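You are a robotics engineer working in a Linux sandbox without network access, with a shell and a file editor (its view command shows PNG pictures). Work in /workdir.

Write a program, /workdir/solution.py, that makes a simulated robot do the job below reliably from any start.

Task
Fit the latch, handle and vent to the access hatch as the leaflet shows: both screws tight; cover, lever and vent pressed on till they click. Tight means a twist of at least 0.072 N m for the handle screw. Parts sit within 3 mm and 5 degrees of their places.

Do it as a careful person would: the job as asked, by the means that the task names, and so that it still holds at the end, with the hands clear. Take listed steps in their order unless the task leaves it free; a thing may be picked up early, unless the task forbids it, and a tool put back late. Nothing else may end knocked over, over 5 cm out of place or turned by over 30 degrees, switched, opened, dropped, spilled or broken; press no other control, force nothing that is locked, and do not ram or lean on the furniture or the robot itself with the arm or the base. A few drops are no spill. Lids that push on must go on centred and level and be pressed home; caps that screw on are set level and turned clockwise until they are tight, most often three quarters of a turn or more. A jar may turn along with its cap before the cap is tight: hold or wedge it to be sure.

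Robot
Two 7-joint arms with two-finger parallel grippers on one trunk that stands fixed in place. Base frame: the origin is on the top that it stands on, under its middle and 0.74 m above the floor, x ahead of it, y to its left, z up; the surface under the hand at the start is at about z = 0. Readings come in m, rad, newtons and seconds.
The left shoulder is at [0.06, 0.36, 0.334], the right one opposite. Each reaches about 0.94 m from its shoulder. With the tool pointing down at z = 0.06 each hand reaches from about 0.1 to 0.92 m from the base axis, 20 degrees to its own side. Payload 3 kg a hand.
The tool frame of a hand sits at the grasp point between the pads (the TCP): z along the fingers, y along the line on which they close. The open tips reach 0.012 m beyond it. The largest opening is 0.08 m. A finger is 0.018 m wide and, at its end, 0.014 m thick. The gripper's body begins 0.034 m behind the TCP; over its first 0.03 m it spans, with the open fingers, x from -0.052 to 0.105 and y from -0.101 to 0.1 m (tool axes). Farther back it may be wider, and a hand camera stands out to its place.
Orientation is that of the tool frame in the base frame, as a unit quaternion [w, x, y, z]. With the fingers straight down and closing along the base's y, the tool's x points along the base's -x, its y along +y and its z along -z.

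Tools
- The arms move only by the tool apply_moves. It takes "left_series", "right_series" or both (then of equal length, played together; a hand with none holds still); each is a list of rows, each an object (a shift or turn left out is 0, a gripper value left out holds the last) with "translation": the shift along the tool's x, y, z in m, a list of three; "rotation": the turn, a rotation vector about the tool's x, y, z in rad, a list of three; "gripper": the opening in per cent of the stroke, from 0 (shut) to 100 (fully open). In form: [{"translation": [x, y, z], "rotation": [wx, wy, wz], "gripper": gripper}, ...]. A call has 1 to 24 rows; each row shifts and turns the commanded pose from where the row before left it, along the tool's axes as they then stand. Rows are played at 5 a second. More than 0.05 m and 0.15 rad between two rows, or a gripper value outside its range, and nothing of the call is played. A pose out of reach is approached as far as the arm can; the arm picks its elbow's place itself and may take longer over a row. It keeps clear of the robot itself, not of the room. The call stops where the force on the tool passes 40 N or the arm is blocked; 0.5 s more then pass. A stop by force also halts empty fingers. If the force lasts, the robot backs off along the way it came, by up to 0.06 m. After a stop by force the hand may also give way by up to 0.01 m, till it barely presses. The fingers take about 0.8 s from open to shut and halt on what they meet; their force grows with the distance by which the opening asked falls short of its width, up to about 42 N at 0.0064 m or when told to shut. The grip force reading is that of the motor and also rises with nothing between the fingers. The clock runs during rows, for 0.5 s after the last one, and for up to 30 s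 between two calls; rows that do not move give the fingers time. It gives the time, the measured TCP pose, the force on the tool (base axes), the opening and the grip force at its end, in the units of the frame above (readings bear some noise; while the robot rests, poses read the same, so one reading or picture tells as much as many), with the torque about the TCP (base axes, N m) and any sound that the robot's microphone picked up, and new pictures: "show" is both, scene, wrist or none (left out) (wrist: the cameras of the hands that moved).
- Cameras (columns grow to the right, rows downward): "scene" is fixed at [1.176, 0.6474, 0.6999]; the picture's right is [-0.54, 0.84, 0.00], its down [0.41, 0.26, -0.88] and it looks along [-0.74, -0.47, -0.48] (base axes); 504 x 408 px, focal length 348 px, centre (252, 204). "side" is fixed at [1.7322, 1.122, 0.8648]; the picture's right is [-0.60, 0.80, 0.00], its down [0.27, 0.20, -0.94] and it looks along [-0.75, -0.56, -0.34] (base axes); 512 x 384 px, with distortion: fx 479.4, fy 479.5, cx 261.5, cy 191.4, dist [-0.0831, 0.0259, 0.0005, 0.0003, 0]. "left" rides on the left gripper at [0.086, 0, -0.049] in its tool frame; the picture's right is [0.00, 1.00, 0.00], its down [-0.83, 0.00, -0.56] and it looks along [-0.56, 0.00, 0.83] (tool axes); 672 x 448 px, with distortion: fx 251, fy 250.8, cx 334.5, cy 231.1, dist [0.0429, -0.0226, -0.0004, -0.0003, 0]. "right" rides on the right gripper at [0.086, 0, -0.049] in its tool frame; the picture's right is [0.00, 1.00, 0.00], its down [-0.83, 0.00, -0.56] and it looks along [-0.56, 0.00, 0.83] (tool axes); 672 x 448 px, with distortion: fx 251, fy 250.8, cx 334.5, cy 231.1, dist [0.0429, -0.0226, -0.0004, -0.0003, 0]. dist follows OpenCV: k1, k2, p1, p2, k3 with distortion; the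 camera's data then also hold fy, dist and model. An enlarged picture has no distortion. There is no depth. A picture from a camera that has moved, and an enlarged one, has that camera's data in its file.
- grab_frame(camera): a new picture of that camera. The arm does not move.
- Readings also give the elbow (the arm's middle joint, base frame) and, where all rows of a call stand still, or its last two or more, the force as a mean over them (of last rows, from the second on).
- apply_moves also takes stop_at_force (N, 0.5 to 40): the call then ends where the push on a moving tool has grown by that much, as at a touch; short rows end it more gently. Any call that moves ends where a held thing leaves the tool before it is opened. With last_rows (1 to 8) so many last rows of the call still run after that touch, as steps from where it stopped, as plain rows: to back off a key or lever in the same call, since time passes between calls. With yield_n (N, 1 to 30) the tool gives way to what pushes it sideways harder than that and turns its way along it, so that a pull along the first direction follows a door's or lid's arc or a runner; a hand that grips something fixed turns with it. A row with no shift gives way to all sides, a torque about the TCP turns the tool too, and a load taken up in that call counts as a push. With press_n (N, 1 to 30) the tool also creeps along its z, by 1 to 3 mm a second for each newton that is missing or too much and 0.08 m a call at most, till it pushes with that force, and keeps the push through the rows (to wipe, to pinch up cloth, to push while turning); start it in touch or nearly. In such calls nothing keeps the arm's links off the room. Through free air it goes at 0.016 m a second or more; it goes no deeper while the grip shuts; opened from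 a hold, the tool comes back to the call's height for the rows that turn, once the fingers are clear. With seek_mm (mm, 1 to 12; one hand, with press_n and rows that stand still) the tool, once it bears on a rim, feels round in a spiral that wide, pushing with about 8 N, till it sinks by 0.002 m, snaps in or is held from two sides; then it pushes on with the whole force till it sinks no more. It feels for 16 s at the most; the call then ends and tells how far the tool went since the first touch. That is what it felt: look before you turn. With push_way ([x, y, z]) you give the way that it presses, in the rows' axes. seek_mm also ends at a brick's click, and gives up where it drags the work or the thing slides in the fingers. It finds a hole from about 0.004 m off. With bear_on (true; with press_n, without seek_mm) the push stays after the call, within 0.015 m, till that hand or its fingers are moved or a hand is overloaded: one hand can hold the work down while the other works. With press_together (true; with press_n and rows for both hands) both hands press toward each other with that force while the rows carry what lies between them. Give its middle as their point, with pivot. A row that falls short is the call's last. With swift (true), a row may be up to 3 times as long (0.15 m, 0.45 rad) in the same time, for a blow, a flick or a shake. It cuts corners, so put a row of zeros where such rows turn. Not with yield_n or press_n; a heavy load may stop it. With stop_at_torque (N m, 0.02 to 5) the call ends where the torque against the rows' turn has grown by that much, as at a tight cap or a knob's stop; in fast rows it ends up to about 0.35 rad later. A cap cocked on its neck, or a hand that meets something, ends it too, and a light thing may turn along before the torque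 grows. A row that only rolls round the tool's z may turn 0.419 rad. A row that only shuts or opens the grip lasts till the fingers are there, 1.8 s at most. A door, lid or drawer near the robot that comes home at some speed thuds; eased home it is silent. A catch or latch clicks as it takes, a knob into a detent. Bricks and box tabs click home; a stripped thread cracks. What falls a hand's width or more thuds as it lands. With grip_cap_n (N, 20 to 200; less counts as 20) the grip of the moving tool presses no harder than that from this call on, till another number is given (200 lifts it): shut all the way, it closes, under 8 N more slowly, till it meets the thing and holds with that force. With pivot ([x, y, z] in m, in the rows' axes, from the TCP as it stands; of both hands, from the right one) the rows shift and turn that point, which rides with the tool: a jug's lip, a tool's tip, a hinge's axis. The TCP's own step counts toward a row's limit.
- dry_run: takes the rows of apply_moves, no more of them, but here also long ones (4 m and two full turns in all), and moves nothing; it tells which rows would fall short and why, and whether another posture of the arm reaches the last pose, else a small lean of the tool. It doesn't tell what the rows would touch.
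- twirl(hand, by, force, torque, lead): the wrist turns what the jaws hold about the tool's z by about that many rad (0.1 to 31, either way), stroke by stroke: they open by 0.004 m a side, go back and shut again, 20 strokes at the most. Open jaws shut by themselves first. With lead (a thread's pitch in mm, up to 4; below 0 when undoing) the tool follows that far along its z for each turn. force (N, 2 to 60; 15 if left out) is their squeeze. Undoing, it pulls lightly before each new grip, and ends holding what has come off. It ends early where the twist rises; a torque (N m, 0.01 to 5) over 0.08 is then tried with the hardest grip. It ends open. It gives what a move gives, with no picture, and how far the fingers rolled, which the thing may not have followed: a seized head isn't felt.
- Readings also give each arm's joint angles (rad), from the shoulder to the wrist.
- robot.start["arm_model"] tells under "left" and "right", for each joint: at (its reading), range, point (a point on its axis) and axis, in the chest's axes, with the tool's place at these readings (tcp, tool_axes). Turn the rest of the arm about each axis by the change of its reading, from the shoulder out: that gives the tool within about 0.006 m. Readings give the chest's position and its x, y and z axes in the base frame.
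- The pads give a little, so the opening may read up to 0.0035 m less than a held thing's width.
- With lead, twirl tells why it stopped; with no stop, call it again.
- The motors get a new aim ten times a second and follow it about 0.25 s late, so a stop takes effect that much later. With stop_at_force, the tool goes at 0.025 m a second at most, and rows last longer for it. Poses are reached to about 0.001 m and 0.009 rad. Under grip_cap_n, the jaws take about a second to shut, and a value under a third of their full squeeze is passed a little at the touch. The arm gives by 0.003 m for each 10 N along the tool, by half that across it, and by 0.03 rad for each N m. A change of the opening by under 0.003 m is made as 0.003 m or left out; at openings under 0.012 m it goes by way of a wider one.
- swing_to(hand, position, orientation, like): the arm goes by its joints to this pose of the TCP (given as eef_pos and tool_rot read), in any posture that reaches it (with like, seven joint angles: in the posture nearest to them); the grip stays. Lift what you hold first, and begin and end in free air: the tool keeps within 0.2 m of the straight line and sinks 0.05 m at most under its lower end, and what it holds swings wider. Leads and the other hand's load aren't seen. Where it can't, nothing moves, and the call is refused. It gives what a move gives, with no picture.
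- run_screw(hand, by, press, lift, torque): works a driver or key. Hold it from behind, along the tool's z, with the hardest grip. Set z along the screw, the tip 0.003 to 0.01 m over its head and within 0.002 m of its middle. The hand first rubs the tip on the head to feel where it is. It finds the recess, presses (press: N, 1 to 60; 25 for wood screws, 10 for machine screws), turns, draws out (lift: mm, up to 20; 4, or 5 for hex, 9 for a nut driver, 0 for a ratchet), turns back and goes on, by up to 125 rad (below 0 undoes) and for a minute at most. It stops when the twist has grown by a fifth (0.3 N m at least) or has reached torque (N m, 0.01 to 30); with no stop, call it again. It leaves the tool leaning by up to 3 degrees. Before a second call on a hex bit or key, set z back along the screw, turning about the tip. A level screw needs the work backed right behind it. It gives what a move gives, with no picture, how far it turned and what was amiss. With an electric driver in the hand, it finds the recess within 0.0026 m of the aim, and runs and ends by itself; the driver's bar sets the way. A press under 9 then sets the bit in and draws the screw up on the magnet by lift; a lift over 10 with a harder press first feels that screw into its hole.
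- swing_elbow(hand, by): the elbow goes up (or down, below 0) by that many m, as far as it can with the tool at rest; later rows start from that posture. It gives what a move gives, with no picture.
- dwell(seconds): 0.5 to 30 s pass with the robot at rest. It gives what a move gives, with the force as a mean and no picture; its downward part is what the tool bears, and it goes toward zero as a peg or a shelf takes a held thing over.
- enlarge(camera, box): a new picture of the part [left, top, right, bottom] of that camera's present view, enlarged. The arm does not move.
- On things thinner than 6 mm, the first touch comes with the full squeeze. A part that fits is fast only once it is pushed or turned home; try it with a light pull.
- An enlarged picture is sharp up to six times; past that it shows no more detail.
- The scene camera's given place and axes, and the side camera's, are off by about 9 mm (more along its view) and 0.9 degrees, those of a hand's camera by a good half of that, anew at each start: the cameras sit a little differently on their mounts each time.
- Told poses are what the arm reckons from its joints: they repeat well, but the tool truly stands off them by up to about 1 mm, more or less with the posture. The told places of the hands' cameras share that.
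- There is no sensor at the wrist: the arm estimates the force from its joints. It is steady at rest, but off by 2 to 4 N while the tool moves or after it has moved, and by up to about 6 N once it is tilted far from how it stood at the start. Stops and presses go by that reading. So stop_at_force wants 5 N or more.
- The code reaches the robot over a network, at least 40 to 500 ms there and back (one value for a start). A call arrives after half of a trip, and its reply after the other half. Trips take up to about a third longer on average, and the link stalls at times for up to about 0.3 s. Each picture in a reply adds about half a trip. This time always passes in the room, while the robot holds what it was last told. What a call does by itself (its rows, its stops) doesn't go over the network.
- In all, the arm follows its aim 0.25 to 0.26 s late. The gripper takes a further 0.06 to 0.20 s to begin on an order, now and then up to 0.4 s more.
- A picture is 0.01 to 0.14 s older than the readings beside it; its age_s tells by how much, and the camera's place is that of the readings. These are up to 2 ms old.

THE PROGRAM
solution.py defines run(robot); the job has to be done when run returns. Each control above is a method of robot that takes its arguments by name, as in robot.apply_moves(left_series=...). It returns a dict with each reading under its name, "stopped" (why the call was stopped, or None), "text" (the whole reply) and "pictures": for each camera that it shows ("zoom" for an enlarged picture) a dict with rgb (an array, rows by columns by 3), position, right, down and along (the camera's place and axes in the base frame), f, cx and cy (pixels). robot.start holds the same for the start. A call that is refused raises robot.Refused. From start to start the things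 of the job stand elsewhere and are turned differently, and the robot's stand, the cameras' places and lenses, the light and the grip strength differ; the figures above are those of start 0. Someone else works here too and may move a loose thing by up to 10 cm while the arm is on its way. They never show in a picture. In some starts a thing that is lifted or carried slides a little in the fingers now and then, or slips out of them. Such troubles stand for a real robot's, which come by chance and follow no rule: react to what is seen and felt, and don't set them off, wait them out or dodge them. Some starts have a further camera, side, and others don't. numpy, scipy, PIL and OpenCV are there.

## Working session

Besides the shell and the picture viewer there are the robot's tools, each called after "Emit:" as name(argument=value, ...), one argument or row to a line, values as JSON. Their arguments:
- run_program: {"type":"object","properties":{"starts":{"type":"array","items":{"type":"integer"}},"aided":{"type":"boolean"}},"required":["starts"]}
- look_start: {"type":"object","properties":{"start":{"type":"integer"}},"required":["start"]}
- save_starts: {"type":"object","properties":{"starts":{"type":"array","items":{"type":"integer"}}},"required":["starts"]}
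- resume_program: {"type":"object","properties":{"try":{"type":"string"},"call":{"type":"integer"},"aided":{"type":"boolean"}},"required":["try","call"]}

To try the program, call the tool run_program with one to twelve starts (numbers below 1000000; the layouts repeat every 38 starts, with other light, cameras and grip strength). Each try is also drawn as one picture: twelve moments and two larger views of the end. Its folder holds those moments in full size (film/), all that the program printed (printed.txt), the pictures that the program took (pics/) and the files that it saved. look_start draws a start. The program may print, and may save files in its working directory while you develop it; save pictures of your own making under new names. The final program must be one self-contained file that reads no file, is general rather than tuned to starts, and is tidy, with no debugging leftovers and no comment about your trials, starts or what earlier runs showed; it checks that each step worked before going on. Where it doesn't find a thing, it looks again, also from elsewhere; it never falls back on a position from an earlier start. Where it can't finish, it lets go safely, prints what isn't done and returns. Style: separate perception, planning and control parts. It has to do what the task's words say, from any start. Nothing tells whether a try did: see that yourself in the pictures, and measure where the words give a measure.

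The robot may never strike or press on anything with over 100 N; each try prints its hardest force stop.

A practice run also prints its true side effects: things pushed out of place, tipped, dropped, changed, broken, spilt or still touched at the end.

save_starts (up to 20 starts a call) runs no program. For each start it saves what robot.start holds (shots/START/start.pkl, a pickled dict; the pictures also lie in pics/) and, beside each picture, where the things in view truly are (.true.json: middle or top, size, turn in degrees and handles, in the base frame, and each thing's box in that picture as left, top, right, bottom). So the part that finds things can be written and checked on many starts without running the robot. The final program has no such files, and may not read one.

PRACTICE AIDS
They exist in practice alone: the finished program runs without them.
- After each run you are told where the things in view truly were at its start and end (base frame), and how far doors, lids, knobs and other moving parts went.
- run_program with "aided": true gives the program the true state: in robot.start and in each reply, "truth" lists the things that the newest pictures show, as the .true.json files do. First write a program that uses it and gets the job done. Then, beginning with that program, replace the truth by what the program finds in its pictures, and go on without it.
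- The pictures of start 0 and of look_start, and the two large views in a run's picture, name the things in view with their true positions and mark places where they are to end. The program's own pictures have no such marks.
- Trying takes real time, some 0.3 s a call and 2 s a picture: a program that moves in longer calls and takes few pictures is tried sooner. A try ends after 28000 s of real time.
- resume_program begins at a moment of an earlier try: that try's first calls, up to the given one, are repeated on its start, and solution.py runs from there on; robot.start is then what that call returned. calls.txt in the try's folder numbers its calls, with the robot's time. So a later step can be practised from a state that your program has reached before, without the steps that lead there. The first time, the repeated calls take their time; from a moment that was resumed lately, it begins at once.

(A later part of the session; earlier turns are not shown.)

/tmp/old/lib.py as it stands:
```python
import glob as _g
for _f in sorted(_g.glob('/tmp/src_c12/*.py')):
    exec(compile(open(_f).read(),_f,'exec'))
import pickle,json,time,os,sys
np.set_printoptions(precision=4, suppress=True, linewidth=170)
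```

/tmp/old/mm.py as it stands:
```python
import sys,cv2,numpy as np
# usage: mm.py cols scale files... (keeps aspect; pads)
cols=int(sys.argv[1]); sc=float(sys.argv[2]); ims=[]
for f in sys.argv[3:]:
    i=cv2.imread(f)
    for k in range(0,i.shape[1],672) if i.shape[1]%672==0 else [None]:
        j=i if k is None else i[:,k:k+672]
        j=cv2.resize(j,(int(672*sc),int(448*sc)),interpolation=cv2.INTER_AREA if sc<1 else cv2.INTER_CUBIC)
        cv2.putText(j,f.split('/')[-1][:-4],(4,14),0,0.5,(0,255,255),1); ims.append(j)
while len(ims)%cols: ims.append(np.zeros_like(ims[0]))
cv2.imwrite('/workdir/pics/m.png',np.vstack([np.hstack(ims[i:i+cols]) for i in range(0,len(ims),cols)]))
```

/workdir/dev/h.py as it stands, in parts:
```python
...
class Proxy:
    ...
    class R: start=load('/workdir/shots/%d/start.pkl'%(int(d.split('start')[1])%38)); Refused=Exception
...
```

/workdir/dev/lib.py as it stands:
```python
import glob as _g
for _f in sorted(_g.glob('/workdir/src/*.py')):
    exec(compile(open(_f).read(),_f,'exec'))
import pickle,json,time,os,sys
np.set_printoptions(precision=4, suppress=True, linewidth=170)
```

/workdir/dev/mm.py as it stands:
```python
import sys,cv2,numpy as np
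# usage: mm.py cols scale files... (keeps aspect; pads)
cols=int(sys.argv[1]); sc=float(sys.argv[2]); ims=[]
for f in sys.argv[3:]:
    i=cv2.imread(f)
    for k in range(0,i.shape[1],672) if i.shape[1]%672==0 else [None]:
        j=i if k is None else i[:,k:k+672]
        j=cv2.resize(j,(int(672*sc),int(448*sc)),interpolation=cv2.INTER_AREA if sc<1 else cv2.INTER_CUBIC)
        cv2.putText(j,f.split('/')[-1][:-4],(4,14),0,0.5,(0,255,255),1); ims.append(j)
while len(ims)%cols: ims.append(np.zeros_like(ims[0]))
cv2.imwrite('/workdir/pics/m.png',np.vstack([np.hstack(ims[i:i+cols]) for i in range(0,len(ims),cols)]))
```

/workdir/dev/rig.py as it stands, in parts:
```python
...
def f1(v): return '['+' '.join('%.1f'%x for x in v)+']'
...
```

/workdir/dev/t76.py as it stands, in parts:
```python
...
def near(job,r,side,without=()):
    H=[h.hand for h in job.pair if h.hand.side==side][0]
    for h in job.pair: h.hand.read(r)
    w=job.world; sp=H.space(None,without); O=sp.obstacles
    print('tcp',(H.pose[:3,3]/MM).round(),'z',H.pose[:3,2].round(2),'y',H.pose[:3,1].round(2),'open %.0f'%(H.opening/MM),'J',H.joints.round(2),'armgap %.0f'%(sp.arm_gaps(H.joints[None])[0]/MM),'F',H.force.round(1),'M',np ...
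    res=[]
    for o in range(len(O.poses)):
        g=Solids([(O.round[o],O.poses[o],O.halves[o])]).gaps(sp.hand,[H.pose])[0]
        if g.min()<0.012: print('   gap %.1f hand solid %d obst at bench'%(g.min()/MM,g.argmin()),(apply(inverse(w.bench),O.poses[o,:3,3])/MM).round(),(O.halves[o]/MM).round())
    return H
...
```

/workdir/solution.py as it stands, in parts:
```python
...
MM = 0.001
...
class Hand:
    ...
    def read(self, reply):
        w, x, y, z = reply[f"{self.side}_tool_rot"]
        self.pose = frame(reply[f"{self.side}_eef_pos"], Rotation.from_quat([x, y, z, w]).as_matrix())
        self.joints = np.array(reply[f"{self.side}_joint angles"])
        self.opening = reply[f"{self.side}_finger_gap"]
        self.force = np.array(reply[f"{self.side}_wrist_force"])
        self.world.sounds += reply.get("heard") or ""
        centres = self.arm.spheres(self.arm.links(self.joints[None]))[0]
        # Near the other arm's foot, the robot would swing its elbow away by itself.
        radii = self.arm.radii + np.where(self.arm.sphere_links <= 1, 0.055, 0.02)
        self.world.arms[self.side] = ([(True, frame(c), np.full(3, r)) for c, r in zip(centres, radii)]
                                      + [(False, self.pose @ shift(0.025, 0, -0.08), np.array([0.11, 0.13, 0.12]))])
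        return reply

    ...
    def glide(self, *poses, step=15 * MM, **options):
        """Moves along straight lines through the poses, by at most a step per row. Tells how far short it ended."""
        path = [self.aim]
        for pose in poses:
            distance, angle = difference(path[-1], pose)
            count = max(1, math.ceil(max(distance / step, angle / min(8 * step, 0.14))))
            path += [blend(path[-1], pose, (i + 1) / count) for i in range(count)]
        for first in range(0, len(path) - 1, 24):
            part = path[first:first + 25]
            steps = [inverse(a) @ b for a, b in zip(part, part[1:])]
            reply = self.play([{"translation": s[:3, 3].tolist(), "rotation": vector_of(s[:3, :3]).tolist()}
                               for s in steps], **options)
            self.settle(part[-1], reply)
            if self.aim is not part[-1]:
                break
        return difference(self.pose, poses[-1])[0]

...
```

View /workdir/pics/m.png

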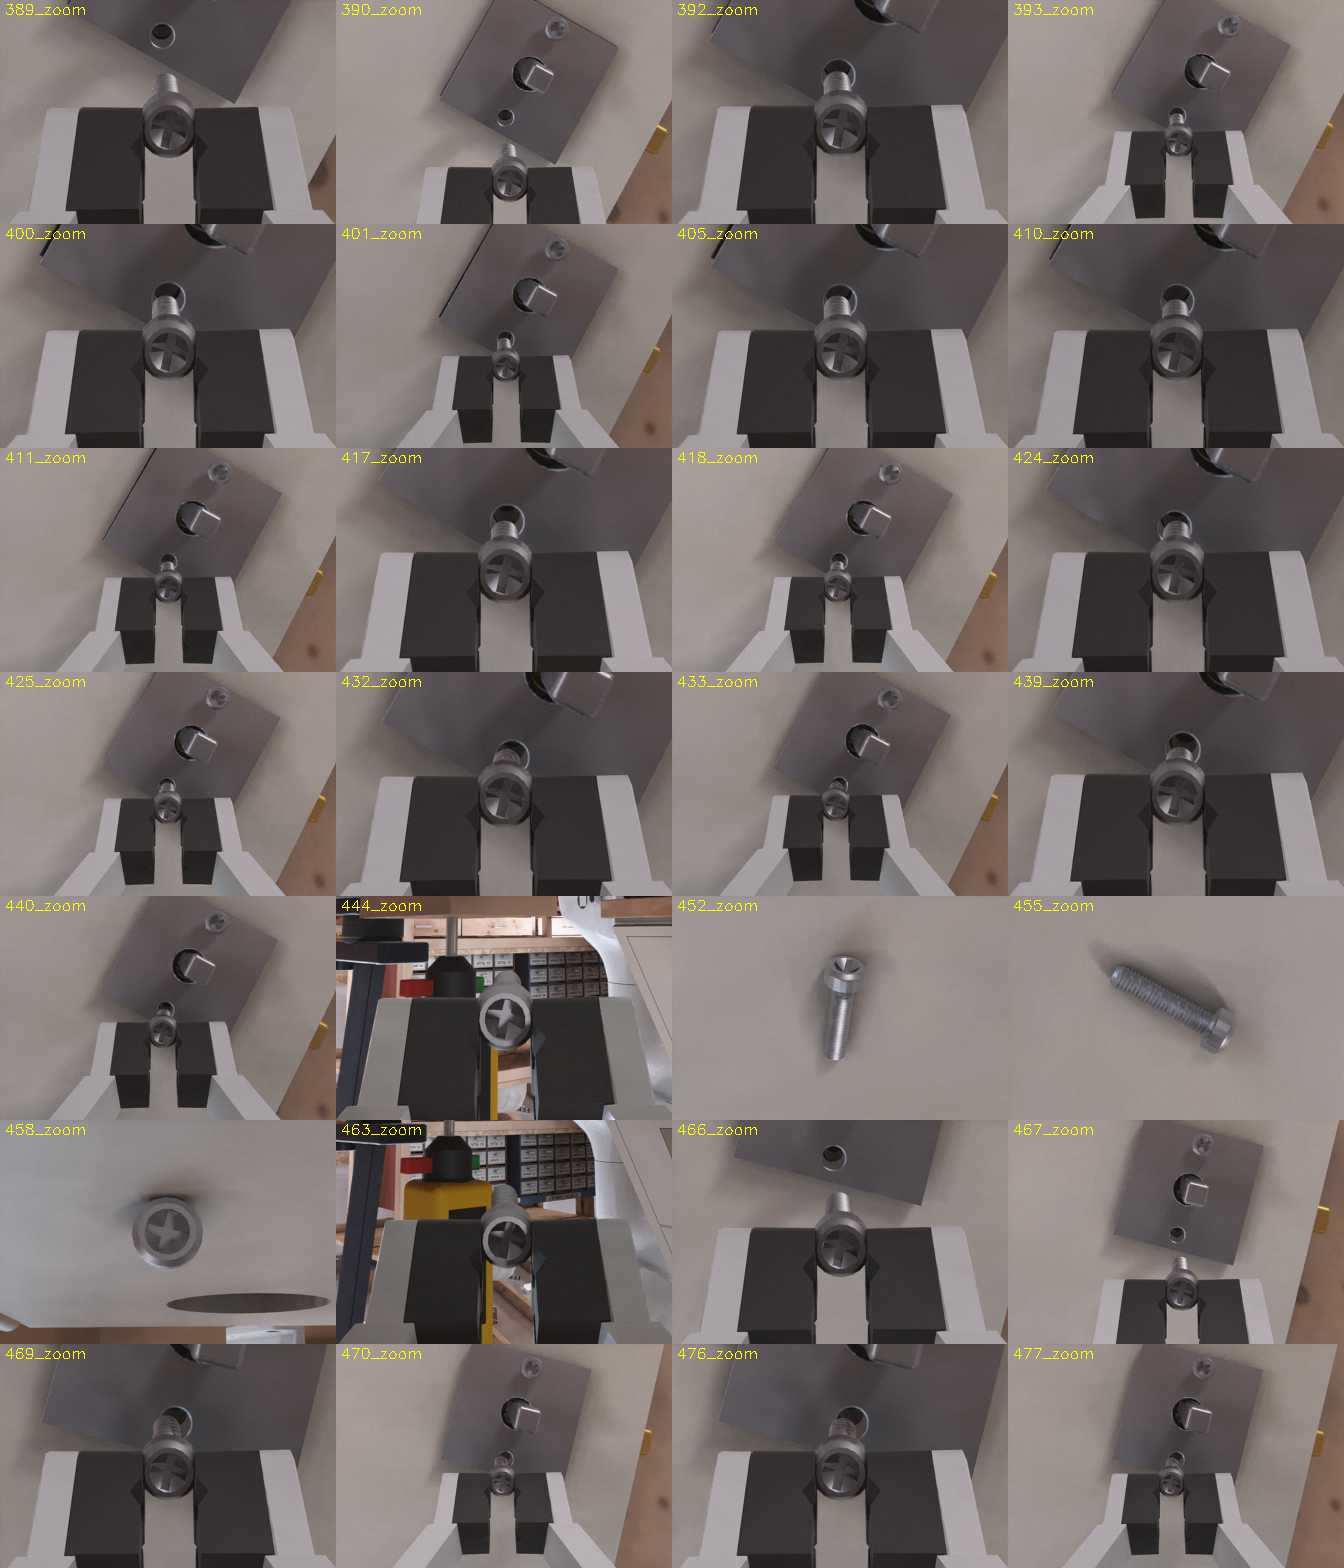

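```bash
cd /workdir; cat src/b_parts.py; cat dev/exp.py; cat stub.py; cat dev/h.py | head -90
```

```text
class Kind:
    """A sort of part: its shape, its symmetries, where it can be pinched and how it can lie.

    A pinch is a point, the line along which the fingers close, the width there, and how far
    the tips have to reach past the point for a safe hold (below zero they may stay short of it).
    A round part is the same after any turn about its z axis.
    """

    def __init__(self, name, shape, pinches=(), turns=1, is_round=False, ups=(EZ,), others=()):
        self.name, self.shape, self.is_round = name, shape.finish(), is_round
        self.pinches = [(np.array(point) * MM, unit(axis), width * MM, past * MM)
                        for point, axis, width, past in pinches]
        self.turns, turns = turns, 24 if is_round else turns
        self.symmetries = [other @ turn(EZ, 2 * math.pi * i / turns) for other in (np.eye(4), *others)
                           for i in range(turns)]
        self.corners = shape.corners()
        self.middle = (self.corners.min(0) + self.corners.max(0)) / 2
        self.radius = np.linalg.norm(self.corners - self.middle, axis=1).max()
        self.ups = [unit(up) for up in ups]

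    def lying(self, up, x, y, yaw, level=0.0):
        """The pose in which the part rests on a level top with that side up and its middle over x, y."""
        rotation = rotations(EZ, yaw) @ axes_from(up, EY if abs(up[1]) < 0.9 else EZ).T
        middle = rotation @ self.middle
        return frame((x - middle[0], y - middle[1], level - (self.corners @ up).min()), rotation)


HATCH_TOP = 55 * MM
SPINDLE_AXIS = shift(-62 * MM, 38 * MM)
VENT_AXIS = shift(62 * MM, -22 * MM)
SCREW_PITCH = 19.5 * MM
SCREW_TOP = 4 * MM * EZ
# The walls around the hatch's holes by which it can be dragged: where, along which yaw, and the opening to do it with.
HATCH_WALLS = (((0.1037, -0.022, 0.05), 90 * DEG, 50.5 * MM), ((0.062, -0.0733, 0.05), 0.0, 69.5 * MM),
               ((-0.062, 0.0725, 0.058), 0.0, 55 * MM), ((-0.0995, 0.038, 0.058), 90 * DEG, 61 * MM))


def hatch_shape():
    shape = Shape(3).box((-125, 125), (-95, 95), (15, 55))
    shape.square((-62, 38, 55), (53.4, 53.4)).ring((-62, 38, 52.5), 25.2).ring((62, -22, 55), 45)
    shape.ring((-81.5, 38, 52.5), 5.6).ring((-42.5, 38, 52.5), 5.6).square((-62, 95, 33), (21.6, 20), EY)
    for xs in ((-109, -43), (43, 109)):
        shape.box(xs, (-104, -95), (15, 57), drawn=False)
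    return shape.box((-123, 123), (-93, 93), (0, 15), drawn=False)


def latch_shape():
    shape = Shape(1.5).box((-10, 10), (-19, 57.3), (0, 18.4)).box((-28, 28), (57.3, 60.3), (0, 18.4), 0.3)
    shape.box((-7, 7), (58.3, 71), (2.7, 15.7), 2.3)
    return shape.square((0, 0, 18.4), (9.6, 9.6)).square((0, 0, 0), (9.6, 9.6), -EZ)


def plate_shape():
    shape = Shape(1.5).box((-26, 26), (-26, 26), (0, 9.8))
    for z, up in ((9.8, 1), (0, -1)):
        shape.ring((0, 0, z), 13.2, up).ring((-19.5, 0, z), 6, up).ring((19.5, 0, z), 6, up)
    return shape


def vent_shape():
    shape = Shape(2).cylinder(57.9, (12.4, 21.1)).cylinder(44, (1.7, 12.4)).cylinder(41, (0, 2), drawn=False)
    for index, diameter in enumerate((40.1, 33.9, 28.1, 21.9, 16.1, 9.9)):
        shape.ring((0, 0, 20.57), diameter, dark=-(-1) ** index)
    return shape.ring((0, 0, 21.1), 45.9).ring((0, 0, 20.35), 5.1, dark=-1)


def cover_shape():
    return Shape(1.5).box((-29.5, 29.5), (-29.5, 29.5), (0, 14.8), 0.4).ring((0, 0, 14.8), 15)


def cassette_shape():
    return Shape(1.2).cylinder(24, (0, 9.5)).ring((0, 0, 9.5), 15).ring((0, 0, 0), 15, -1)


def screw_shape():
    shape = Shape(0.8).cylinder(9, (0, 1.5), rims=(-1,)).cylinder(9, (0.5, 3.9), radius=1.3, rims=(1,))
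    shape.ring((0, 0, 4), 7.1, dark=0).ring((0, 0, 4), 5.8, dark=0)
    return shape.cylinder(4.8, (-22.1, 0), radius=0.9, rims=(-1,))


def lever_shape():
    shape = Shape(2).cylinder(20, (1.2, 42.8)).cylinder(16, (0, 44.8), drawn=False)
    shape.ring((0, 0, 44.8), 16, dark=0).ring((0, 0, 0), 18, -1, 0).square((0, 0, 0), (8.8, 8.8), -EZ)
    shape.box((0, 111.6), (-8.9, 8.9), (30.2, 43.3), 3.2)
    for side in (1, -1):
        shape.square((59.6, 0, 36.75 + 6.55 * side), (99.2, 13), side * EZ, 0, 0.3)
        shape.square((59.6, 8.9 * side, 36.75), (99.2, 8.3), side * EY, 0, 0.3)
    return shape


def driver_shape():
    """Its origin is the tip of the bit."""
    shape = Shape(3).box((-20.9, 20.9), (-20.9, 20.9), (112.5, 220.7), 6.2).cylinder(28.6, (94.5, 113), rims=(-1,))
    for side in (1, -1):
        shape.square((20.9 * side, 0, 158.5), (25.8, 64), side * EX)
    shape.cylinder(6.7, (0, 87), rims=()).cylinder(18, (86, 95), drawn=False)
    return shape.box((-3, 3), (-21, 31), (99, 110), drawn=False)


HATCH = Kind("hatch", hatch_shape())
LATCH = Kind("latch", latch_shape(), [((0, 43, 9.2), EX, 20, -4.5), ((0, 25, 9.2), EZ, 18.4, -4.5),
                                      ((0, 26, 9.2), EX, 20, -4.5), *(((x, 58.8, 9.2), EY, 3, 2) for x in (-21, 21))],
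             ups=(EZ, -EZ, (0.972, -0.236, 0), (-0.972, -0.236, 0)))
SPINDLE = Kind("spindle", Shape(1.5).box((-3.9, 3.9), (-3.9, 3.9), (-36, 36), 0.8),
               [((0, 0, 27), EY, 8, 1.5), ((0, 0, 0), EY, 8, 1)], turns=4, ups=(EX,), others=[turn(EX, math.pi)])
CASSETTE = Kind("cassette", cassette_shape(), [((0, 0, 4.75), EY, 24, -0.5), ((0, 0, 4.75), EZ, 9.5, 0)],
                is_round=True, ups=(EZ, EX), others=[shift(z=9.5 * MM) @ turn(EX, math.pi)])
PLATE = Kind("plate", plate_shape(), [((0, 0, 4.9), EY, 52, -1.5), ((0, 0, 4.9), EX, 52, -1.5)], turns=2,
             ups=(EZ, -EZ, EX, EY))
SCREW = Kind("screw", screw_shape(), [((0, 0, 1.7), EY, 9, 2.5), ((0, 0, -9.1), (-0.116, 0, 0.993), 26.6, 2)],
             is_round=True, ups=((0.993, 0, 0.116), EX))
COVER = Kind("cover", cover_shape(), [((0, 0, 7.4), EY, 59, -3.5)], turns=4, ups=(EZ, -EZ, EX))
LEVER = Kind("lever", lever_shape(), [((0, 0, 10), EX, 20, 2), ((0, 0, 18), EY, 20, 2)]
             + [((x, 0, 36.75), *across) for x in (38, 23, 56, 76) for across in ((EY, 18, -1.5), (EZ, 13.1, -3))]
             + [((0, 0, 22.4), EZ, 44.8, 0)],
             ups=(EY, -EY, -EZ))
LEVER_NECK = LEVER.corners[LEVER.corners[:, 0] < 11 * MM]
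VENT = Kind("vent", vent_shape(), [((0, 0, 16.3), EY, 58, -0.5)], is_round=True, ups=(EZ, -EZ))
DRIVER = Kind("driver", driver_shape(), [((0, 0, 192), EY, 41.8, 9)])

# Where each part goes, in the leaflet's order: its place in the hatch's frame, how far short of
# that place the fingers let go of it, and the straight way by which it gets that far.
Seat = collections.namedtuple("Seat", "name kind home short way")
SEATS = [Seat(name, kind, home, np.array(short) * MM, np.array(way) * MM) for name, kind, home, short, way in (
    ("latch", LATCH, shift(-62 * MM, 37.7 * MM, 23.5 * MM), (0, 27, 0), (0, -58, 0)),
    ("spindle", SPINDLE, SPINDLE_AXIS @ shift(z=54 * MM), (0, 0, 0), (0, 0, -42)),
    ("cassette", CASSETTE, SPINDLE_AXIS @ shift(z=42 * MM), (0, 0, 9.3), (0, 0, -43)),
    ("rose plate", PLATE, SPINDLE_AXIS @ shift(z=52.5 * MM), (0, 0, 0), (0, 0, -42)),
    ("first screw", SCREW, SPINDLE_AXIS @ shift(-SCREW_PITCH, 0, 62.3 * MM), (0, 0, 9.5), (0, 0, -20)),
    ("second screw", SCREW, SPINDLE_AXIS @ shift(SCREW_PITCH, 0, 62.3 * MM), (0, 0, 9.5), (0, 0, -20)),
    ("rose cover", COVER, SPINDLE_AXIS @ shift(z=55 * MM), (0, 0, 1), (0, 0, -39)),
    ("lever", LEVER, SPINDLE_AXIS @ flat(0, 0, 70 * MM, -90 * DEG), (0, 0, 5), (0, 0, -20)),
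    ("vent", VENT, VENT_AXIS @ shift(z=43 * MM), (0, 0, 2), (0, 0, -15)))]


def holders_shape():
    """The blocks that hold driver, spindle and lever. The origin is on the bench under the driver."""
    shape = Shape(2.5).box((-52.7, 52.7), (-35, 35), (0, 70)).ring((0, 0, 70), 11)
    shape.box((-45, 71), (101.3, 141.3), (0, 20)).ring((-32, 121.3, 20), 12.5)
    shape.ring((10, 121.3, 20), 6.5).ring((52, 121.3, 20), 6.5)
    shape.box((-25, 94), (188.2, 217.8), (0, 12), 2.5).box((82.3, 94), (188.2, 217.8), (9, 42), 2.5)
    return shape.box((-14.4, -6.6), (199, 206.8), (12, 28), 0.5).finish()


def leaflet_shape():
    """The leaflet on its stand, seen from the same origin as the holders."""
    shape = Shape().box((18, 452), (-330, -100), (58, 74), drawn=False)
    for xs in ((24, 62), (406, 444)):
        shape.box(xs, (-330, -115), (0, 60), drawn=False)
    return shape.box((21, 449), (-373, -43), (195, 211), drawn=False, rotation=rotations(EX, -54 * DEG))


def surroundings_shape():
    """The bench, and with room to spare what stands beside the work."""
    shape = Shape().box((-900, 1500), (-900, 900), (-100, 0), drawn=False)
    shape.box((10, 462), (-560, -285), (0, 350), drawn=False)
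    return shape.box((575, 1100), (-900, -80), (0, 900), drawn=False).box((600, 1100), (-80, 270), (0, 60), drawn=False)


def landmarks_shape():
    """What shows the bench from afar: the holders, the driver in its holder and the leaflet."""
    shape, page = holders_shape(), Shape(12).box((26, 446), (-353, -47), (196, 200), rotation=rotations(EX, -54 * DEG))
    shape.edges = np.vstack([shape.edges, DRIVER.shape.edges, page.edges])
    shape.solids += DRIVER.shape.solids + page.solids
    return shape


PLATE_IN_RECESS = plate_shape().square((0, 0, 2.5), (53.2, 53.2), dark=0).finish()
SCREW_HOLE = Shape(0.8).ring((0, 0, 0), 6).cylinder(5, (-3, -2), drawn=False).finish()
HOLDERS = holders_shape()
LANDMARKS = landmarks_shape()
LEAFLET = leaflet_shape()
SURROUNDINGS = surroundings_shape()
DRIVER_IN_HOLDER = shift(z=6 * MM)
SPINDLE_IN_HOLDER = shift(-32 * MM, 121.3 * MM, 40 * MM)


def hand_shape(opening):
    """The gripper in the tool frame. The first four solids are the pads."""
    shape, half = Shape(), opening / MM / 2
    for x, zs, ys in ((6, (-6, 12), (0, 14)), (9, (-6, 9), (0, 14)),
                      (10, (-14, -6), (3, 20)), (10.5, (-34, -14), (8, 26))):
        for side in (-1, 1):
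            shape.box((-x, x), sorted(side * (half + y) for y in ys), zs, drawn=False)
    for xs, y, zs in (((-22, 22), 103, (-64, -34)), ((-32, 32), 104, (-104, -56)), ((-53, -28), 18, (-84, -43)),
                      ((28, 72), 8, (-104, -68)), ((-46, 46), 100, (-152, -104))):
        shape.box(xs, (-y, y), zs, drawn=False)
    shape.box((73, 98), (-18, 18), (-80, -52), drawn=False, rotation=rotations(EY, -34 * DEG))
    return shape.cylinder(96, (-200, -152), drawn=False)
from rig import *
def run(robot):
    first=pickle.load(open(sorted(__import__('glob').glob('/workdir/shots/*/start.pkl'))[0],'rb'))
    for side in ('left','right'): robot.start['pictures'][side]=robot.grab_frame(camera=side)['pictures'][side]
    print('keys',list(robot.start))
    robot=Proxy(robot); STATE['robot']=robot
    job=Job(robot); w=job.world
    hatch,_=np.load('/tmp/h421.npy')
    # state of the earlier try, taken over for this experiment
    Sight.list_parts_real=Sight.list_parts; Sight.list_parts=lambda s,p:None
    job.get_ready(); Sight.list_parts=Sight.list_parts_real
    for p in w.parts[:7]:
        p.pose=w.hatch.pose@p.seat.home; p.fitted=True; p.taken_from=p.pose
    lever=w.parts[7]; lever.taken_from=w.hatch.pose@lever.seat.home; lever.pose=lever.taken_from.copy()
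    job.sight.list_parts(sum(job.sight.scan(job.sight.scan()),[]))
    log('hatch',dshow(w.hatch.pose),'vent',w.parts[8].pose is not None)
    for name,step in job.steps()[-2:]:
        print('STEP',name)
        if not job.insist(name,step): print('GAVE UP',name); break
    job.insist('get clear',job.withdraw); print('END')
import sys
sys.path.insert(0,'/workdir/dev')
exec(open('/workdir/dev/exp.py').read())
# dev harness: counting proxy, checkpoints, truth conversion
from vis import *
class Proxy:
    def __init__(s,robot,n0=0,verbose=False):
        s._r=robot; s.start=robot.start; s.Refused=robot.Refused; s.n=n0; s.truth={}; s.verbose=verbose; s.last=robot.start; s.note(robot.start)
    def note(s,r):
        for t in r.get('truth') or []:
            k=t['name']
            if k=='handle screw': continue
            s.truth[k]=t
        sc=[t for t in r.get('truth') or [] if t['name']=='handle screw']
        if sc: s.truth['screws']=sc
    def __getattr__(s,name):
        if name.startswith('_'): raise AttributeError(name)
        f=getattr(s._r,name)
        def call(**k):
            try: r=f(**k)
            except s.Refused as e:
                h=k.get('hand','left'); print('REFUSED',name,{a:np.round(b,3).tolist() if not isinstance(b,str) and a[-6:]!='series' else '' for a,b in k.items()},'from',s.last.get(h+'_joint angles'),s.last.get(h+'_eef_pos'),e); raise
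            s.n+=1; s.note(r)
            with open('log.pkl','ab') as o: pickle.dump((s.n,name,k,{a:b for a,b in r.items() if a!='pictures'}),o)
            if 't' in r: s.last=r
            if s.verbose and name not in('enlarge',): print('   #',s.n,name,r.get('t'),r.get('stopped') or '',extra(r))
            return r
        return call
import re
def extra(r):
    L=[l for l in r['text'].split('\n') if not re.match(r'(t:|left_|right_|left joints|right joints|chest|head|truth|stopped)',l.strip()) and l.strip()]
    return ' | '.join(L)[:400]
NAMES=dict(hatch='access hatch',latch='tubular latch',spindle='square spindle',cassette='spring cassette',plate='inner rose plate',cover='rose cover',lever='lever handle',vent='round vent',driver='electric cross screwdriver')
def tpose(n,t):
    c=t['centre']; y=t['yaw']*DEG
    if n=='hatch': return flat(c[0],c[1],0,y+np.pi)@shift(y=.0045)
    if n=='latch': return flat(c[0],c[1],0,y+np.pi)@shift(y=-.026)
    if n=='spindle': return flat(*c,y)
    if n=='lever': return flat(c[0],c[1],c[2]-.022,y+np.pi/2)@shift(x=-.051)
    if n=='driver': return flat(c[0],c[1],.006,y+np.pi)
    return flat(c[0],c[1],0,y)
def tline(t): return f"{t['name']}: {[round(x*1000) for x in t['centre']]} yaw {t['yaw']} tilt {t['tilt']} z {t['foot_top_z']}" if 'centre' in t and 'yaw' in t else str(t)[:200]
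def keep(tag,pic):
    os.makedirs('my',exist_ok=True); pickle.dump(pic,open(f'my/{tag}.pkl','wb'))
    cv2.imwrite(f'my/{tag}.png',np.clip(pic.rgb[...,::-1]*1.4,0,255).astype('u1'))
def checkpoint(tag,robot,state):
    os.makedirs('my',exist_ok=True)
    class P(pickle.Pickler):
        def persistent_id(s,o):
            if o is robot: return 'robot'
            if isinstance(o,Kind): return 'K'+o.name
            if isinstance(o,Seat): return 'S%d'%[x is o for x in SEATS].index(True)
    P(open(f'my/ck_{tag}.pkl','wb')).dump((robot.n,robot.truth,state)); print(' ck',tag,'call',robot.n)
def restore(path,robot):
    import lib
    class U(pickle.Unpickler):
        def persistent_load(s,p): return robot if p=='robot' else SEATS[int(p[1:])] if p[0]=='S' else getattr(lib,p[1:].upper())
    n,tr,state=U(open(path,'rb')).load(); robot.n=n; robot.truth.update(tr); return state
import json,glob
def zooms(d,m=None):
    out=[]
    for f in sorted(glob.glob(d+'/pics/*_zoom.json')):
        p=Picture(dict(json.load(open(f)),rgb=cv2.imread(f[:-4]+'png')[...,::-1]),m); p.name=os.path.basename(f)[:3]; out.append(p)
    return out
def job_at(d,k):
    class R: start=load('/workdir/shots/%d/start.pkl'%(int(d.split('start')[1])%38)); Refused=Exception
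    return restore(d+f'/my/ck_{k}.pkl',Proxy(R))[0]
def zooms_by_call(d,job):
    calls=[int(l.split()[0]) for l in open(d+'/calls.txt') if 'enlarge' in l and l.split()[0].isdigit()]
    F=sorted(glob.glob(d+'/pics/*_zoom.json'),key=lambda f:int(os.path.basename(f).split('_')[0]))
    off=np.median(getattr(job.hand,'camera_shifts',[np.zeros(3)]),0)
    class D(dict):
        def __missing__(s,c):
            f=F[calls.index(c)]; j=json.load(open(f)); j['position']=j['position']-off
            s[c]=Picture(dict(j,rgb=cv2.imread(f[:-4]+'png')[...,::-1]),job.hand.mount); return s[c]
    return D()
```

```bash
cd /workdir; cp stub.py solution.py; cat > dev/exp.py <<'E'
from rig import *
def run(robot):
    robot=Proxy(robot); s='left'
    def rep(tag,r):
        print_(tag,'z %.1f'%(r[s+'_eef_pos'][2]/MM),f1(np.array(r[s+'_eef_pos'][:2])/MM),'F',f1(r[s+'_wrist_force']),'T',np.round(r[s+'_ft_torque'],2),(r.get('stopped') or '')[:30])
    def truth():
        r=robot.enlarge(camera=s,box=[230,130,440,270])
        for t in r.get('truth') or []:
            if t['name'] in('inner rose plate','handle screw','access hatch','square spindle'): print_('   ',t['name'],t.get('centre'),t.get('yaw'),t.get('tilt'),t.get('foot_top_z'))
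    print_=builtins.print
    r=robot.start; rep('start',r); truth()
    w,x,y,z=r[s+'_tool_rot']; R=Rotation.from_quat([x,y,z,w]).as_matrix(); print_('tool z',R[:,2].round(3),'x',R[:,0].round(3))
    down=R.T@np.array([0,0,-1.])
    for i in range(11):
        r=robot.apply_moves(left_series=[{'translation':(down*.001).tolist()}]*2+[{},{}],stop_at_force=12); rep('down %d'%(2*i+2),r)
        if r['stopped']: break
    truth()
    for i in range(5):
        r=robot.apply_moves(left_series=[{'translation':(-down*.002).tolist()}]*2+[{},{}]); rep('up',r)
    truth()
E
```

```text
(no output)
```

Emit:
resume_program(
  try="051_start433",
  call=345,
  aided=true,
)

```text
start 433: the program ran to its end; ended at 701 s after 19 calls; force stops 0; side effects: hatch screw1 is still touched; picture: runs/052_start433/film.png
truly, at the start (base frame, m): access hatch middle [0.548, 0.092, 0.029], turned 12.0 degrees; tubular latch middle [0.463, 0.286, 0.009], turned 5.0 degrees; spring cassette middle [0.625, 0.286, 0.005], turned -151.0 degrees; inner rose plate middle [0.781, 0.052, 0.005], turned -30.0 degrees; rose cover middle [0.75, 0.204, 0.008], turned 161.0 degrees; lever handle middle [0.357, 0.273, 0.01], turned -174.0 degrees; round vent middle [0.771, 0.309, 0.011], turned -2.0 degrees; access hatch leaflet middle [0.528, -0.114, 0.203], turned 180.0 degrees; electric cross screwdriver middle [0.293, 0.091, 0.159], turned 180.0 degrees; heating manifold leaflet middle [0.522, -0.331, 0.203], turned 0.0 degrees
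truly, at the end (base frame, m): access hatch middle [0.516, 0.173, 0.029], turned 39.0 degrees; tubular latch middle [0.608, 0.158, 0.031], turned 39.0 degrees; square spindle middle [0.592, 0.179, 0.054], turned 129.0 degrees; spring cassette middle [0.592, 0.178, 0.045], turned -157.0 degrees; inner rose plate middle [0.591, 0.178, 0.057], turned 39.0 degrees; handle screw middle [0.606, 0.191, 0.057], turned 55.0 degrees; rose cover middle [0.75, 0.204, 0.008], turned 161.0 degrees; lever handle middle [0.357, 0.273, 0.01], turned -174.0 degrees; round vent middle [0.771, 0.309, 0.011], turned -2.0 degrees; access hatch leaflet middle [0.528, -0.114, 0.203], turned 180.0 degrees; electric cross screwdriver middle [0.293, 0.091, 0.159], turned 180.0 degrees; flow knob middle [0.93, 0.16, 0.013], turned 180.0 degrees; trim sleeve middle [0.93, 0.07, 0.021], turned -180.0 degrees; knob insert middle [0.93, 0.24, 0.008], turned -180.0 degrees; heating manifold leaflet middle [0.522, -0.331, 0.203], turned 0.0 degrees; retaining nut middle [1.005, 0.125, 0.007], turned -180.0 degrees
start z 95.4 [572.4 155.7] F [1.7 -0.8 1.9] T [0.12 0.03 0.11] 
    access hatch [0.516, 0.173, 0.029] 39.0 0 [0.0, 0.057]
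    square spindle [0.592, 0.179, 0.054] 129.0 0 [0.018, 0.09]
    inner rose plate [0.591, 0.178, 0.057] 39.0 0 [0.052, 0.062]
    handle screw [0.606, 0.191, 0.057] 55.0 0 [0.044, 0.07]
tool z [ 0.236  0.561 -0.793] x [0.273 0.745 0.608]
down 2 z 93.8 [572.4 155.8] F [1.2 -0.8 1.6] T [ 0.09 -0.01  0.08] 
down 4 z 91.6 [572.3 155.9] F [1.0 -1.0 2.0] T [0.03 0.01 0.15] 
down 6 z 89.4 [572.2 155.8] F [0.7 -1.2 1.5] T [ 0.09 -0.03  0.16] 
down 8 z 87.8 [572.3 155.8] F [0.9 -0.7 1.2] T [0.   0.02 0.18] 
down 10 z 85.4 [572.2 156.0] F [0.7 -0.7 0.5] T [0.1  0.   0.18] 
down 12 z 83.6 [573.2 155.9] F [0.7 -0.9 0.7] T [0.06 0.04 0.2 ] 
down 14 z 81.4 [572.9 156.1] F [0.9 -0.9 0.6] T [0.11 0.03 0.24] 
down 16 z 80.0 [573.2 155.8] F [0.3 -1.1 1.2] T [0.09 0.02 0.21] 
down 18 z 77.8 [573.1 156.3] F [0.7 -1.0 1.5] T [0.09 0.04 0.16] 
down 20 z 76.9 [573.2 156.2] F [0.3 -0.4 3.8] T [0.06 0.02 0.17] 
down 22 z 76.7 [573.3 156.1] F [-1.8 0.8 9.1] T [ 0.09 -0.01  0.17] 
    access hatch [0.516, 0.173, 0.029] 39.0 0 [0.0, 0.057]
    square spindle [0.592, 0.179, 0.054] 129.0 0 [0.018, 0.09]
    inner rose plate [0.591, 0.178, 0.056] 39.0 0 [0.051, 0.061]
    handle screw [0.606, 0.191, 0.057] 55.0 0 [0.044, 0.07]
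up z 77.8 [573.3 155.7] F [0.8 -1.1 1.2] T [ 0.08 -0.01  0.21] 
up z 81.2 [573.3 155.8] F [1.1 -1.5 1.2] T [0.05 0.05 0.1 ] 
up z 85.6 [572.6 155.8] F [0.9 -0.9 1.2] T [0.11 0.02 0.06] 
up z 89.7 [572.6 155.6] F [0.3 -0.7 1.3] T [ 0.03 -0.08  0.03] 
up z 93.6 [572.4 155.8] F [0.8 -0.3 1.0] T [ 0.02 -0.07  0.02] 
    access hatch [0.516, 0.173, 0.029] 39.0 0 [0.0, 0.057]
    square spindle [0.592, 0.179, 0.054] 129.0 0 [0.018, 0.09]
    inner rose plate [0.591, 0.178, 0.057] 39.0 0 [0.052, 0.062]
    handle screw [0.606, 0.191, 0.057] 55.0 0 [0.044, 0.07]
```

```bash
cd /workdir/runs/052_start433/pics; ls | tail -8; python ../../../dev/mm.py 2 1 $(ls | grep zoom.png | sort -n | tail -3)
```

```text
392_zoom.json
392_zoom.png
405_zoom.json
405_zoom.png
411_zoom.json
411_zoom.png
```

View /workdir/pics/m.png

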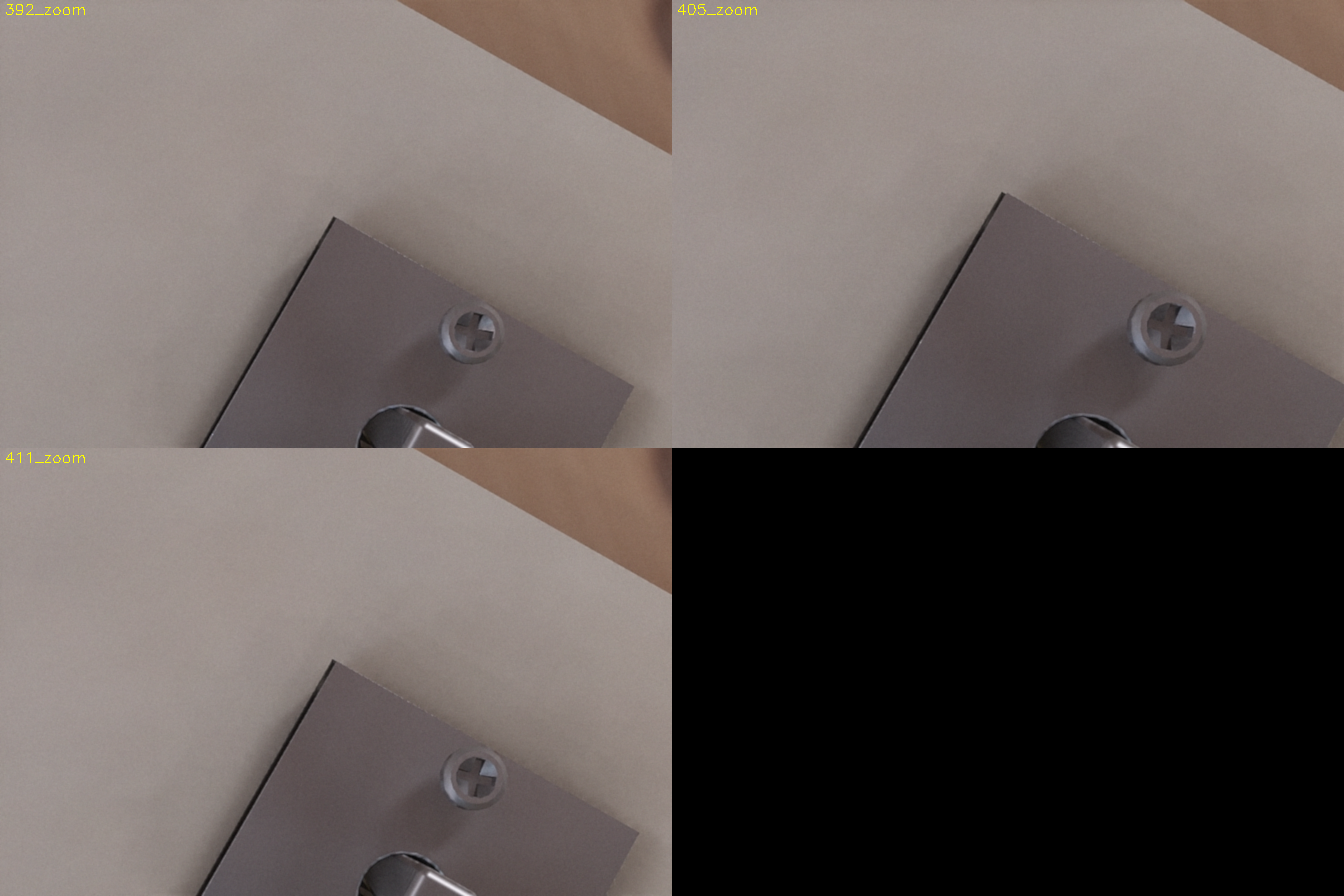

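```bash
cd /workdir; cat dev/off.py; cat dev/t107.py; grep -n "def fit_held_screw" -A32 src/c_search.py; grep -n "def fits_at_seat" -A32 src/c_search.py
```

```text
import sys,glob,json,cv2,numpy as np
exec(''.join(open(f).read() for f in sorted(glob.glob('/workdir/src/*.py'))))
np.set_printoptions(precision=1,suppress=True,linewidth=170)
def loadpic(run,n,mount):
    f='/workdir/runs/%s/pics/%03d_zoom'%(run,n); c=json.load(open(f+'.json'))
    c['rgb']=cv2.imread(f+'.png')[...,::-1]; c['position']=np.array(c['position'])
    return Picture(c,mount)
def show(p,rel=np.eye(4)):
    q=inverse(rel)@p; e=Rotation.from_matrix(q[:3,:3]).as_euler('ZYX',degrees=True)
    return 'pos %s ypr %s'%(q[:3,3]*1e3,e)
def draw(pic,shape,pose,col=(0,255,0),im=None):
    im=pic.rgb[...,::-1].copy() if im is None else im
    pts=visible_edges(shape,apply(inverse(pose),place_of(pic.pose)))[0]
    for u in pic.project(apply(pose,pts))[0]:
        if abs(u).max()<3000: cv2.circle(im,tuple(np.round(u).astype(int)),1,col,-1)
    return im
def sheet(ims,cols,sc=0.8):
    ims=[cv2.resize(i,None,fx=sc,fy=sc,interpolation=cv2.INTER_AREA) for i in ims]
    while len(ims)%cols: ims.append(0*ims[0])
    cv2.imwrite('/workdir/pics/m.png',np.vstack([np.hstack(ims[i:i+cols]) for i in range(0,len(ims),cols)]))
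exec(open('/workdir/dev/off.py').read())
import pickle,os
CASES={'041_start400':812,'041_start403':648,'041_start410':545,'048_start412':715,'048_start413':475,'048_start417':637,'048_start419':592,'048_start420':626,'048_start421':693,
 '041_start401':457,'041_start405':1013,'041_start411':682,'048_start414':557,'048_start416':436,'048_start422':799}
out={}
for R,n in list(CASES.items())[int(sys.argv[1])::2]:
    ns=sorted(int(f.split('/')[-1][:-10]) for f in glob.glob('/workdir/runs/%s/pics/*_zoom.json'%R))
    m=np.eye(4); P=[loadpic(R,k,m) for k in ns[:15]]
    def findh(P,ms):
        e=EdgeMap(P,np.eye(4),np.array([[0.1,-0.6],[1.0,0.7]]),4*MM)
        _,pose=e.search(HATCH.shape,np.eye(4),np.arange(180)*2*DEG,True,most=120)[0]
        return max((Fit(P,HATCH.shape,pose@turn(EZ,half),spread(8,8,0,0,0,3),r,[],mount_spread=ms) for half in (0,math.pi) for r in (16*MM,30*MM)),key=lambda f:f.score)
    fit=fit_mount(P[:12],P[12:],m,findh(P[:12],MOUNT_SPREAD).pose,[])
    later=[k for k in ns if k>n+1][:2]
    Q=[loadpic(R,k,m) for k in later]+[loadpic(R,n,m)]
    tool=Q[-1].told@inverse(Hand.TOLD_MOUNT)
    h=max((best_fit(Q,HATCH.shape,[frame((*tool[:2,3],0))@turn(EZ,yaw_of(tool)+a*90*DEG)@inverse(SPINDLE_AXIS)],spread(5,5,0,0,0,4),12*MM,[],6) for a in range(4)),key=lambda f:f.score)
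    home=h.pose@SEATS[7].home
    print(R,'%.2f %.2f'%(fit.score,h.score),show(m),'tool',show(tool,home),flush=True)
    out[R]=(n,m,h.pose)
pickle.dump(out,open('/tmp/lv%s.pkl'%sys.argv[1],'wb'))
257:def fit_held_screw(picture, poses, closing, blockers):
258-    """Finds the head of a pinched screw first, and then how far the shank has swung about it."""
259-    def pivot_of(pose):
260-        top = apply(pose, SCREW_TOP)
261-        return frame(top, axes_from(top - place_of(picture.pose), closing))
262-
263-    def best_of(twists, poses, reach):
264-        starts = [twisted(pivot_of(pose), twist) @ pose for pose in poses for twist in twists]
265-        return best_fit([picture], SCREW.shape, starts, spread(1, 0.7, 0.2, 4, 8, 4), reach, blockers, 0,
266-                        pivot_of(poses[0]), "evidence")
267-
268-    fit = best_of([(x * MM, y * MM, 0, 0, 0, 0) for x in np.arange(-3, 3.1, 0.75) for y in (-0.6, 0, 0.6)],
269-                  poses, 1.2 * MM)
270-    swung = best_of([(0, 0, 0, 0, pitch * DEG, 0) for pitch in range(-48, 49, 6)], [fit.pose], 1.2 * MM)
271-    return swung if swung.evidence > fit.evidence + 1 else fit
272-
273-
274-def fits_at_seat(kind, pictures, home, guess, blockers):
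275-    """The believable fits of a part that was left at its seat, where it should be at home."""
276-    least = 0.5
277-    if kind is SCREW:
278-        upright = [shift(z=out * MM) for out in range(0, 15, 2)]
279-        tipped = [shift(z=-5 * MM) @ turn(bearing(around * DEG, 90 * DEG), 11 * DEG) @ shift(z=(5 + out) * MM)
280-                  for around in range(0, 360, 60) for out in (5, 8.5, 12)]
281-        fits = [best_fit(pictures, kind.shape, [home @ start for start in starts], spread(0.7, 0.7, 1, 4, 4, 0),
282-                         1.5 * MM, blockers, 0, frame(place_of(home))) for starts in (upright, tipped)]
283-        fits[1].merit -= 0.05
284-        # An empty hole looks much like a head, so the screw has to fit better than the hole does.
285-        hole = best_fit(pictures, SCREW_HOLE, [home], spread(0.5, 0.5, 0.2, 0, 0, 0), 1 * MM, blockers)
286-        least = max(0.55, hole.merit)
287-    else:
288-        fits = [best_fit(pictures, kind.shape, [home, guess], SEATED_SPREAD, 3 * MM, blockers, 2)]
289-    if max(fit.merit for fit in fits) < 0.7:
274:def fits_at_seat(kind, pictures, home, guess, blockers):
275-    """The believable fits of a part that was left at its seat, where it should be at home."""
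276-    least = 0.5
277-    if kind is SCREW:
278-        upright = [shift(z=out * MM) for out in range(0, 15, 2)]
279-        tipped = [shift(z=-5 * MM) @ turn(bearing(around * DEG, 90 * DEG), 11 * DEG) @ shift(z=(5 + out) * MM)
280-                  for around in range(0, 360, 60) for out in (5, 8.5, 12)]
281-        fits = [best_fit(pictures, kind.shape, [home @ start for start in starts], spread(0.7, 0.7, 1, 4, 4, 0),
282-                         1.5 * MM, blockers, 0, frame(place_of(home))) for starts in (upright, tipped)]
283-        fits[1].merit -= 0.05
284-        # An empty hole looks much like a head, so the screw has to fit better than the hole does.
285-        hole = best_fit(pictures, SCREW_HOLE, [home], spread(0.5, 0.5, 0.2, 0, 0, 0), 1 * MM, blockers)
286-        least = max(0.55, hole.merit)
287-    else:
288-        fits = [best_fit(pictures, kind.shape, [home, guess], SEATED_SPREAD, 3 * MM, blockers, 2)]
289-    if max(fit.merit for fit in fits) < 0.7:
290-        fits.append(best_fit(pictures, kind.shape, [guess, home], COCKED_SPREAD, 5 * MM, blockers, 8))
291-        fits[-1].merit -= 0.05
292-    return [fit for fit in fits if fit.merit > least]
293-
294-
295-def attitudes(kind, thorough):
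296-    """The ways a part may lie: its upward side, how high it is propped up, and whether it rests flat."""
297-    if kind is LEVER:
298-        pitches = (-24, 24, -35, 35) if thorough else (0, -13, 13)
299-        rolled = [rotations(EX, roll * DEG) @ rotations(EY, pitch * DEG) @ EZ
300-                  for pitch in pitches for roll in (0, 65, 90, 115, 180, -65, -90, -115)]
301-        return ([(up, 0, False) for up in rolled] + [(up, 12 * MM, False) for up in rolled[:8]]
302-                + [(up, sunk * MM, False) for up in rolled[::8] for sunk in (-14, -28)])
303-    if kind is SCREW:
304-        return ([(bearing(0, slant * DEG), 0, False) for slant in (45, 60, 75, 105, 120)]
305-                + [(kind.ups[0], 7.3 * MM, False)])
306-    found = [(up, 0, True) for up in kind.ups[:None if thorough else 1]]
```

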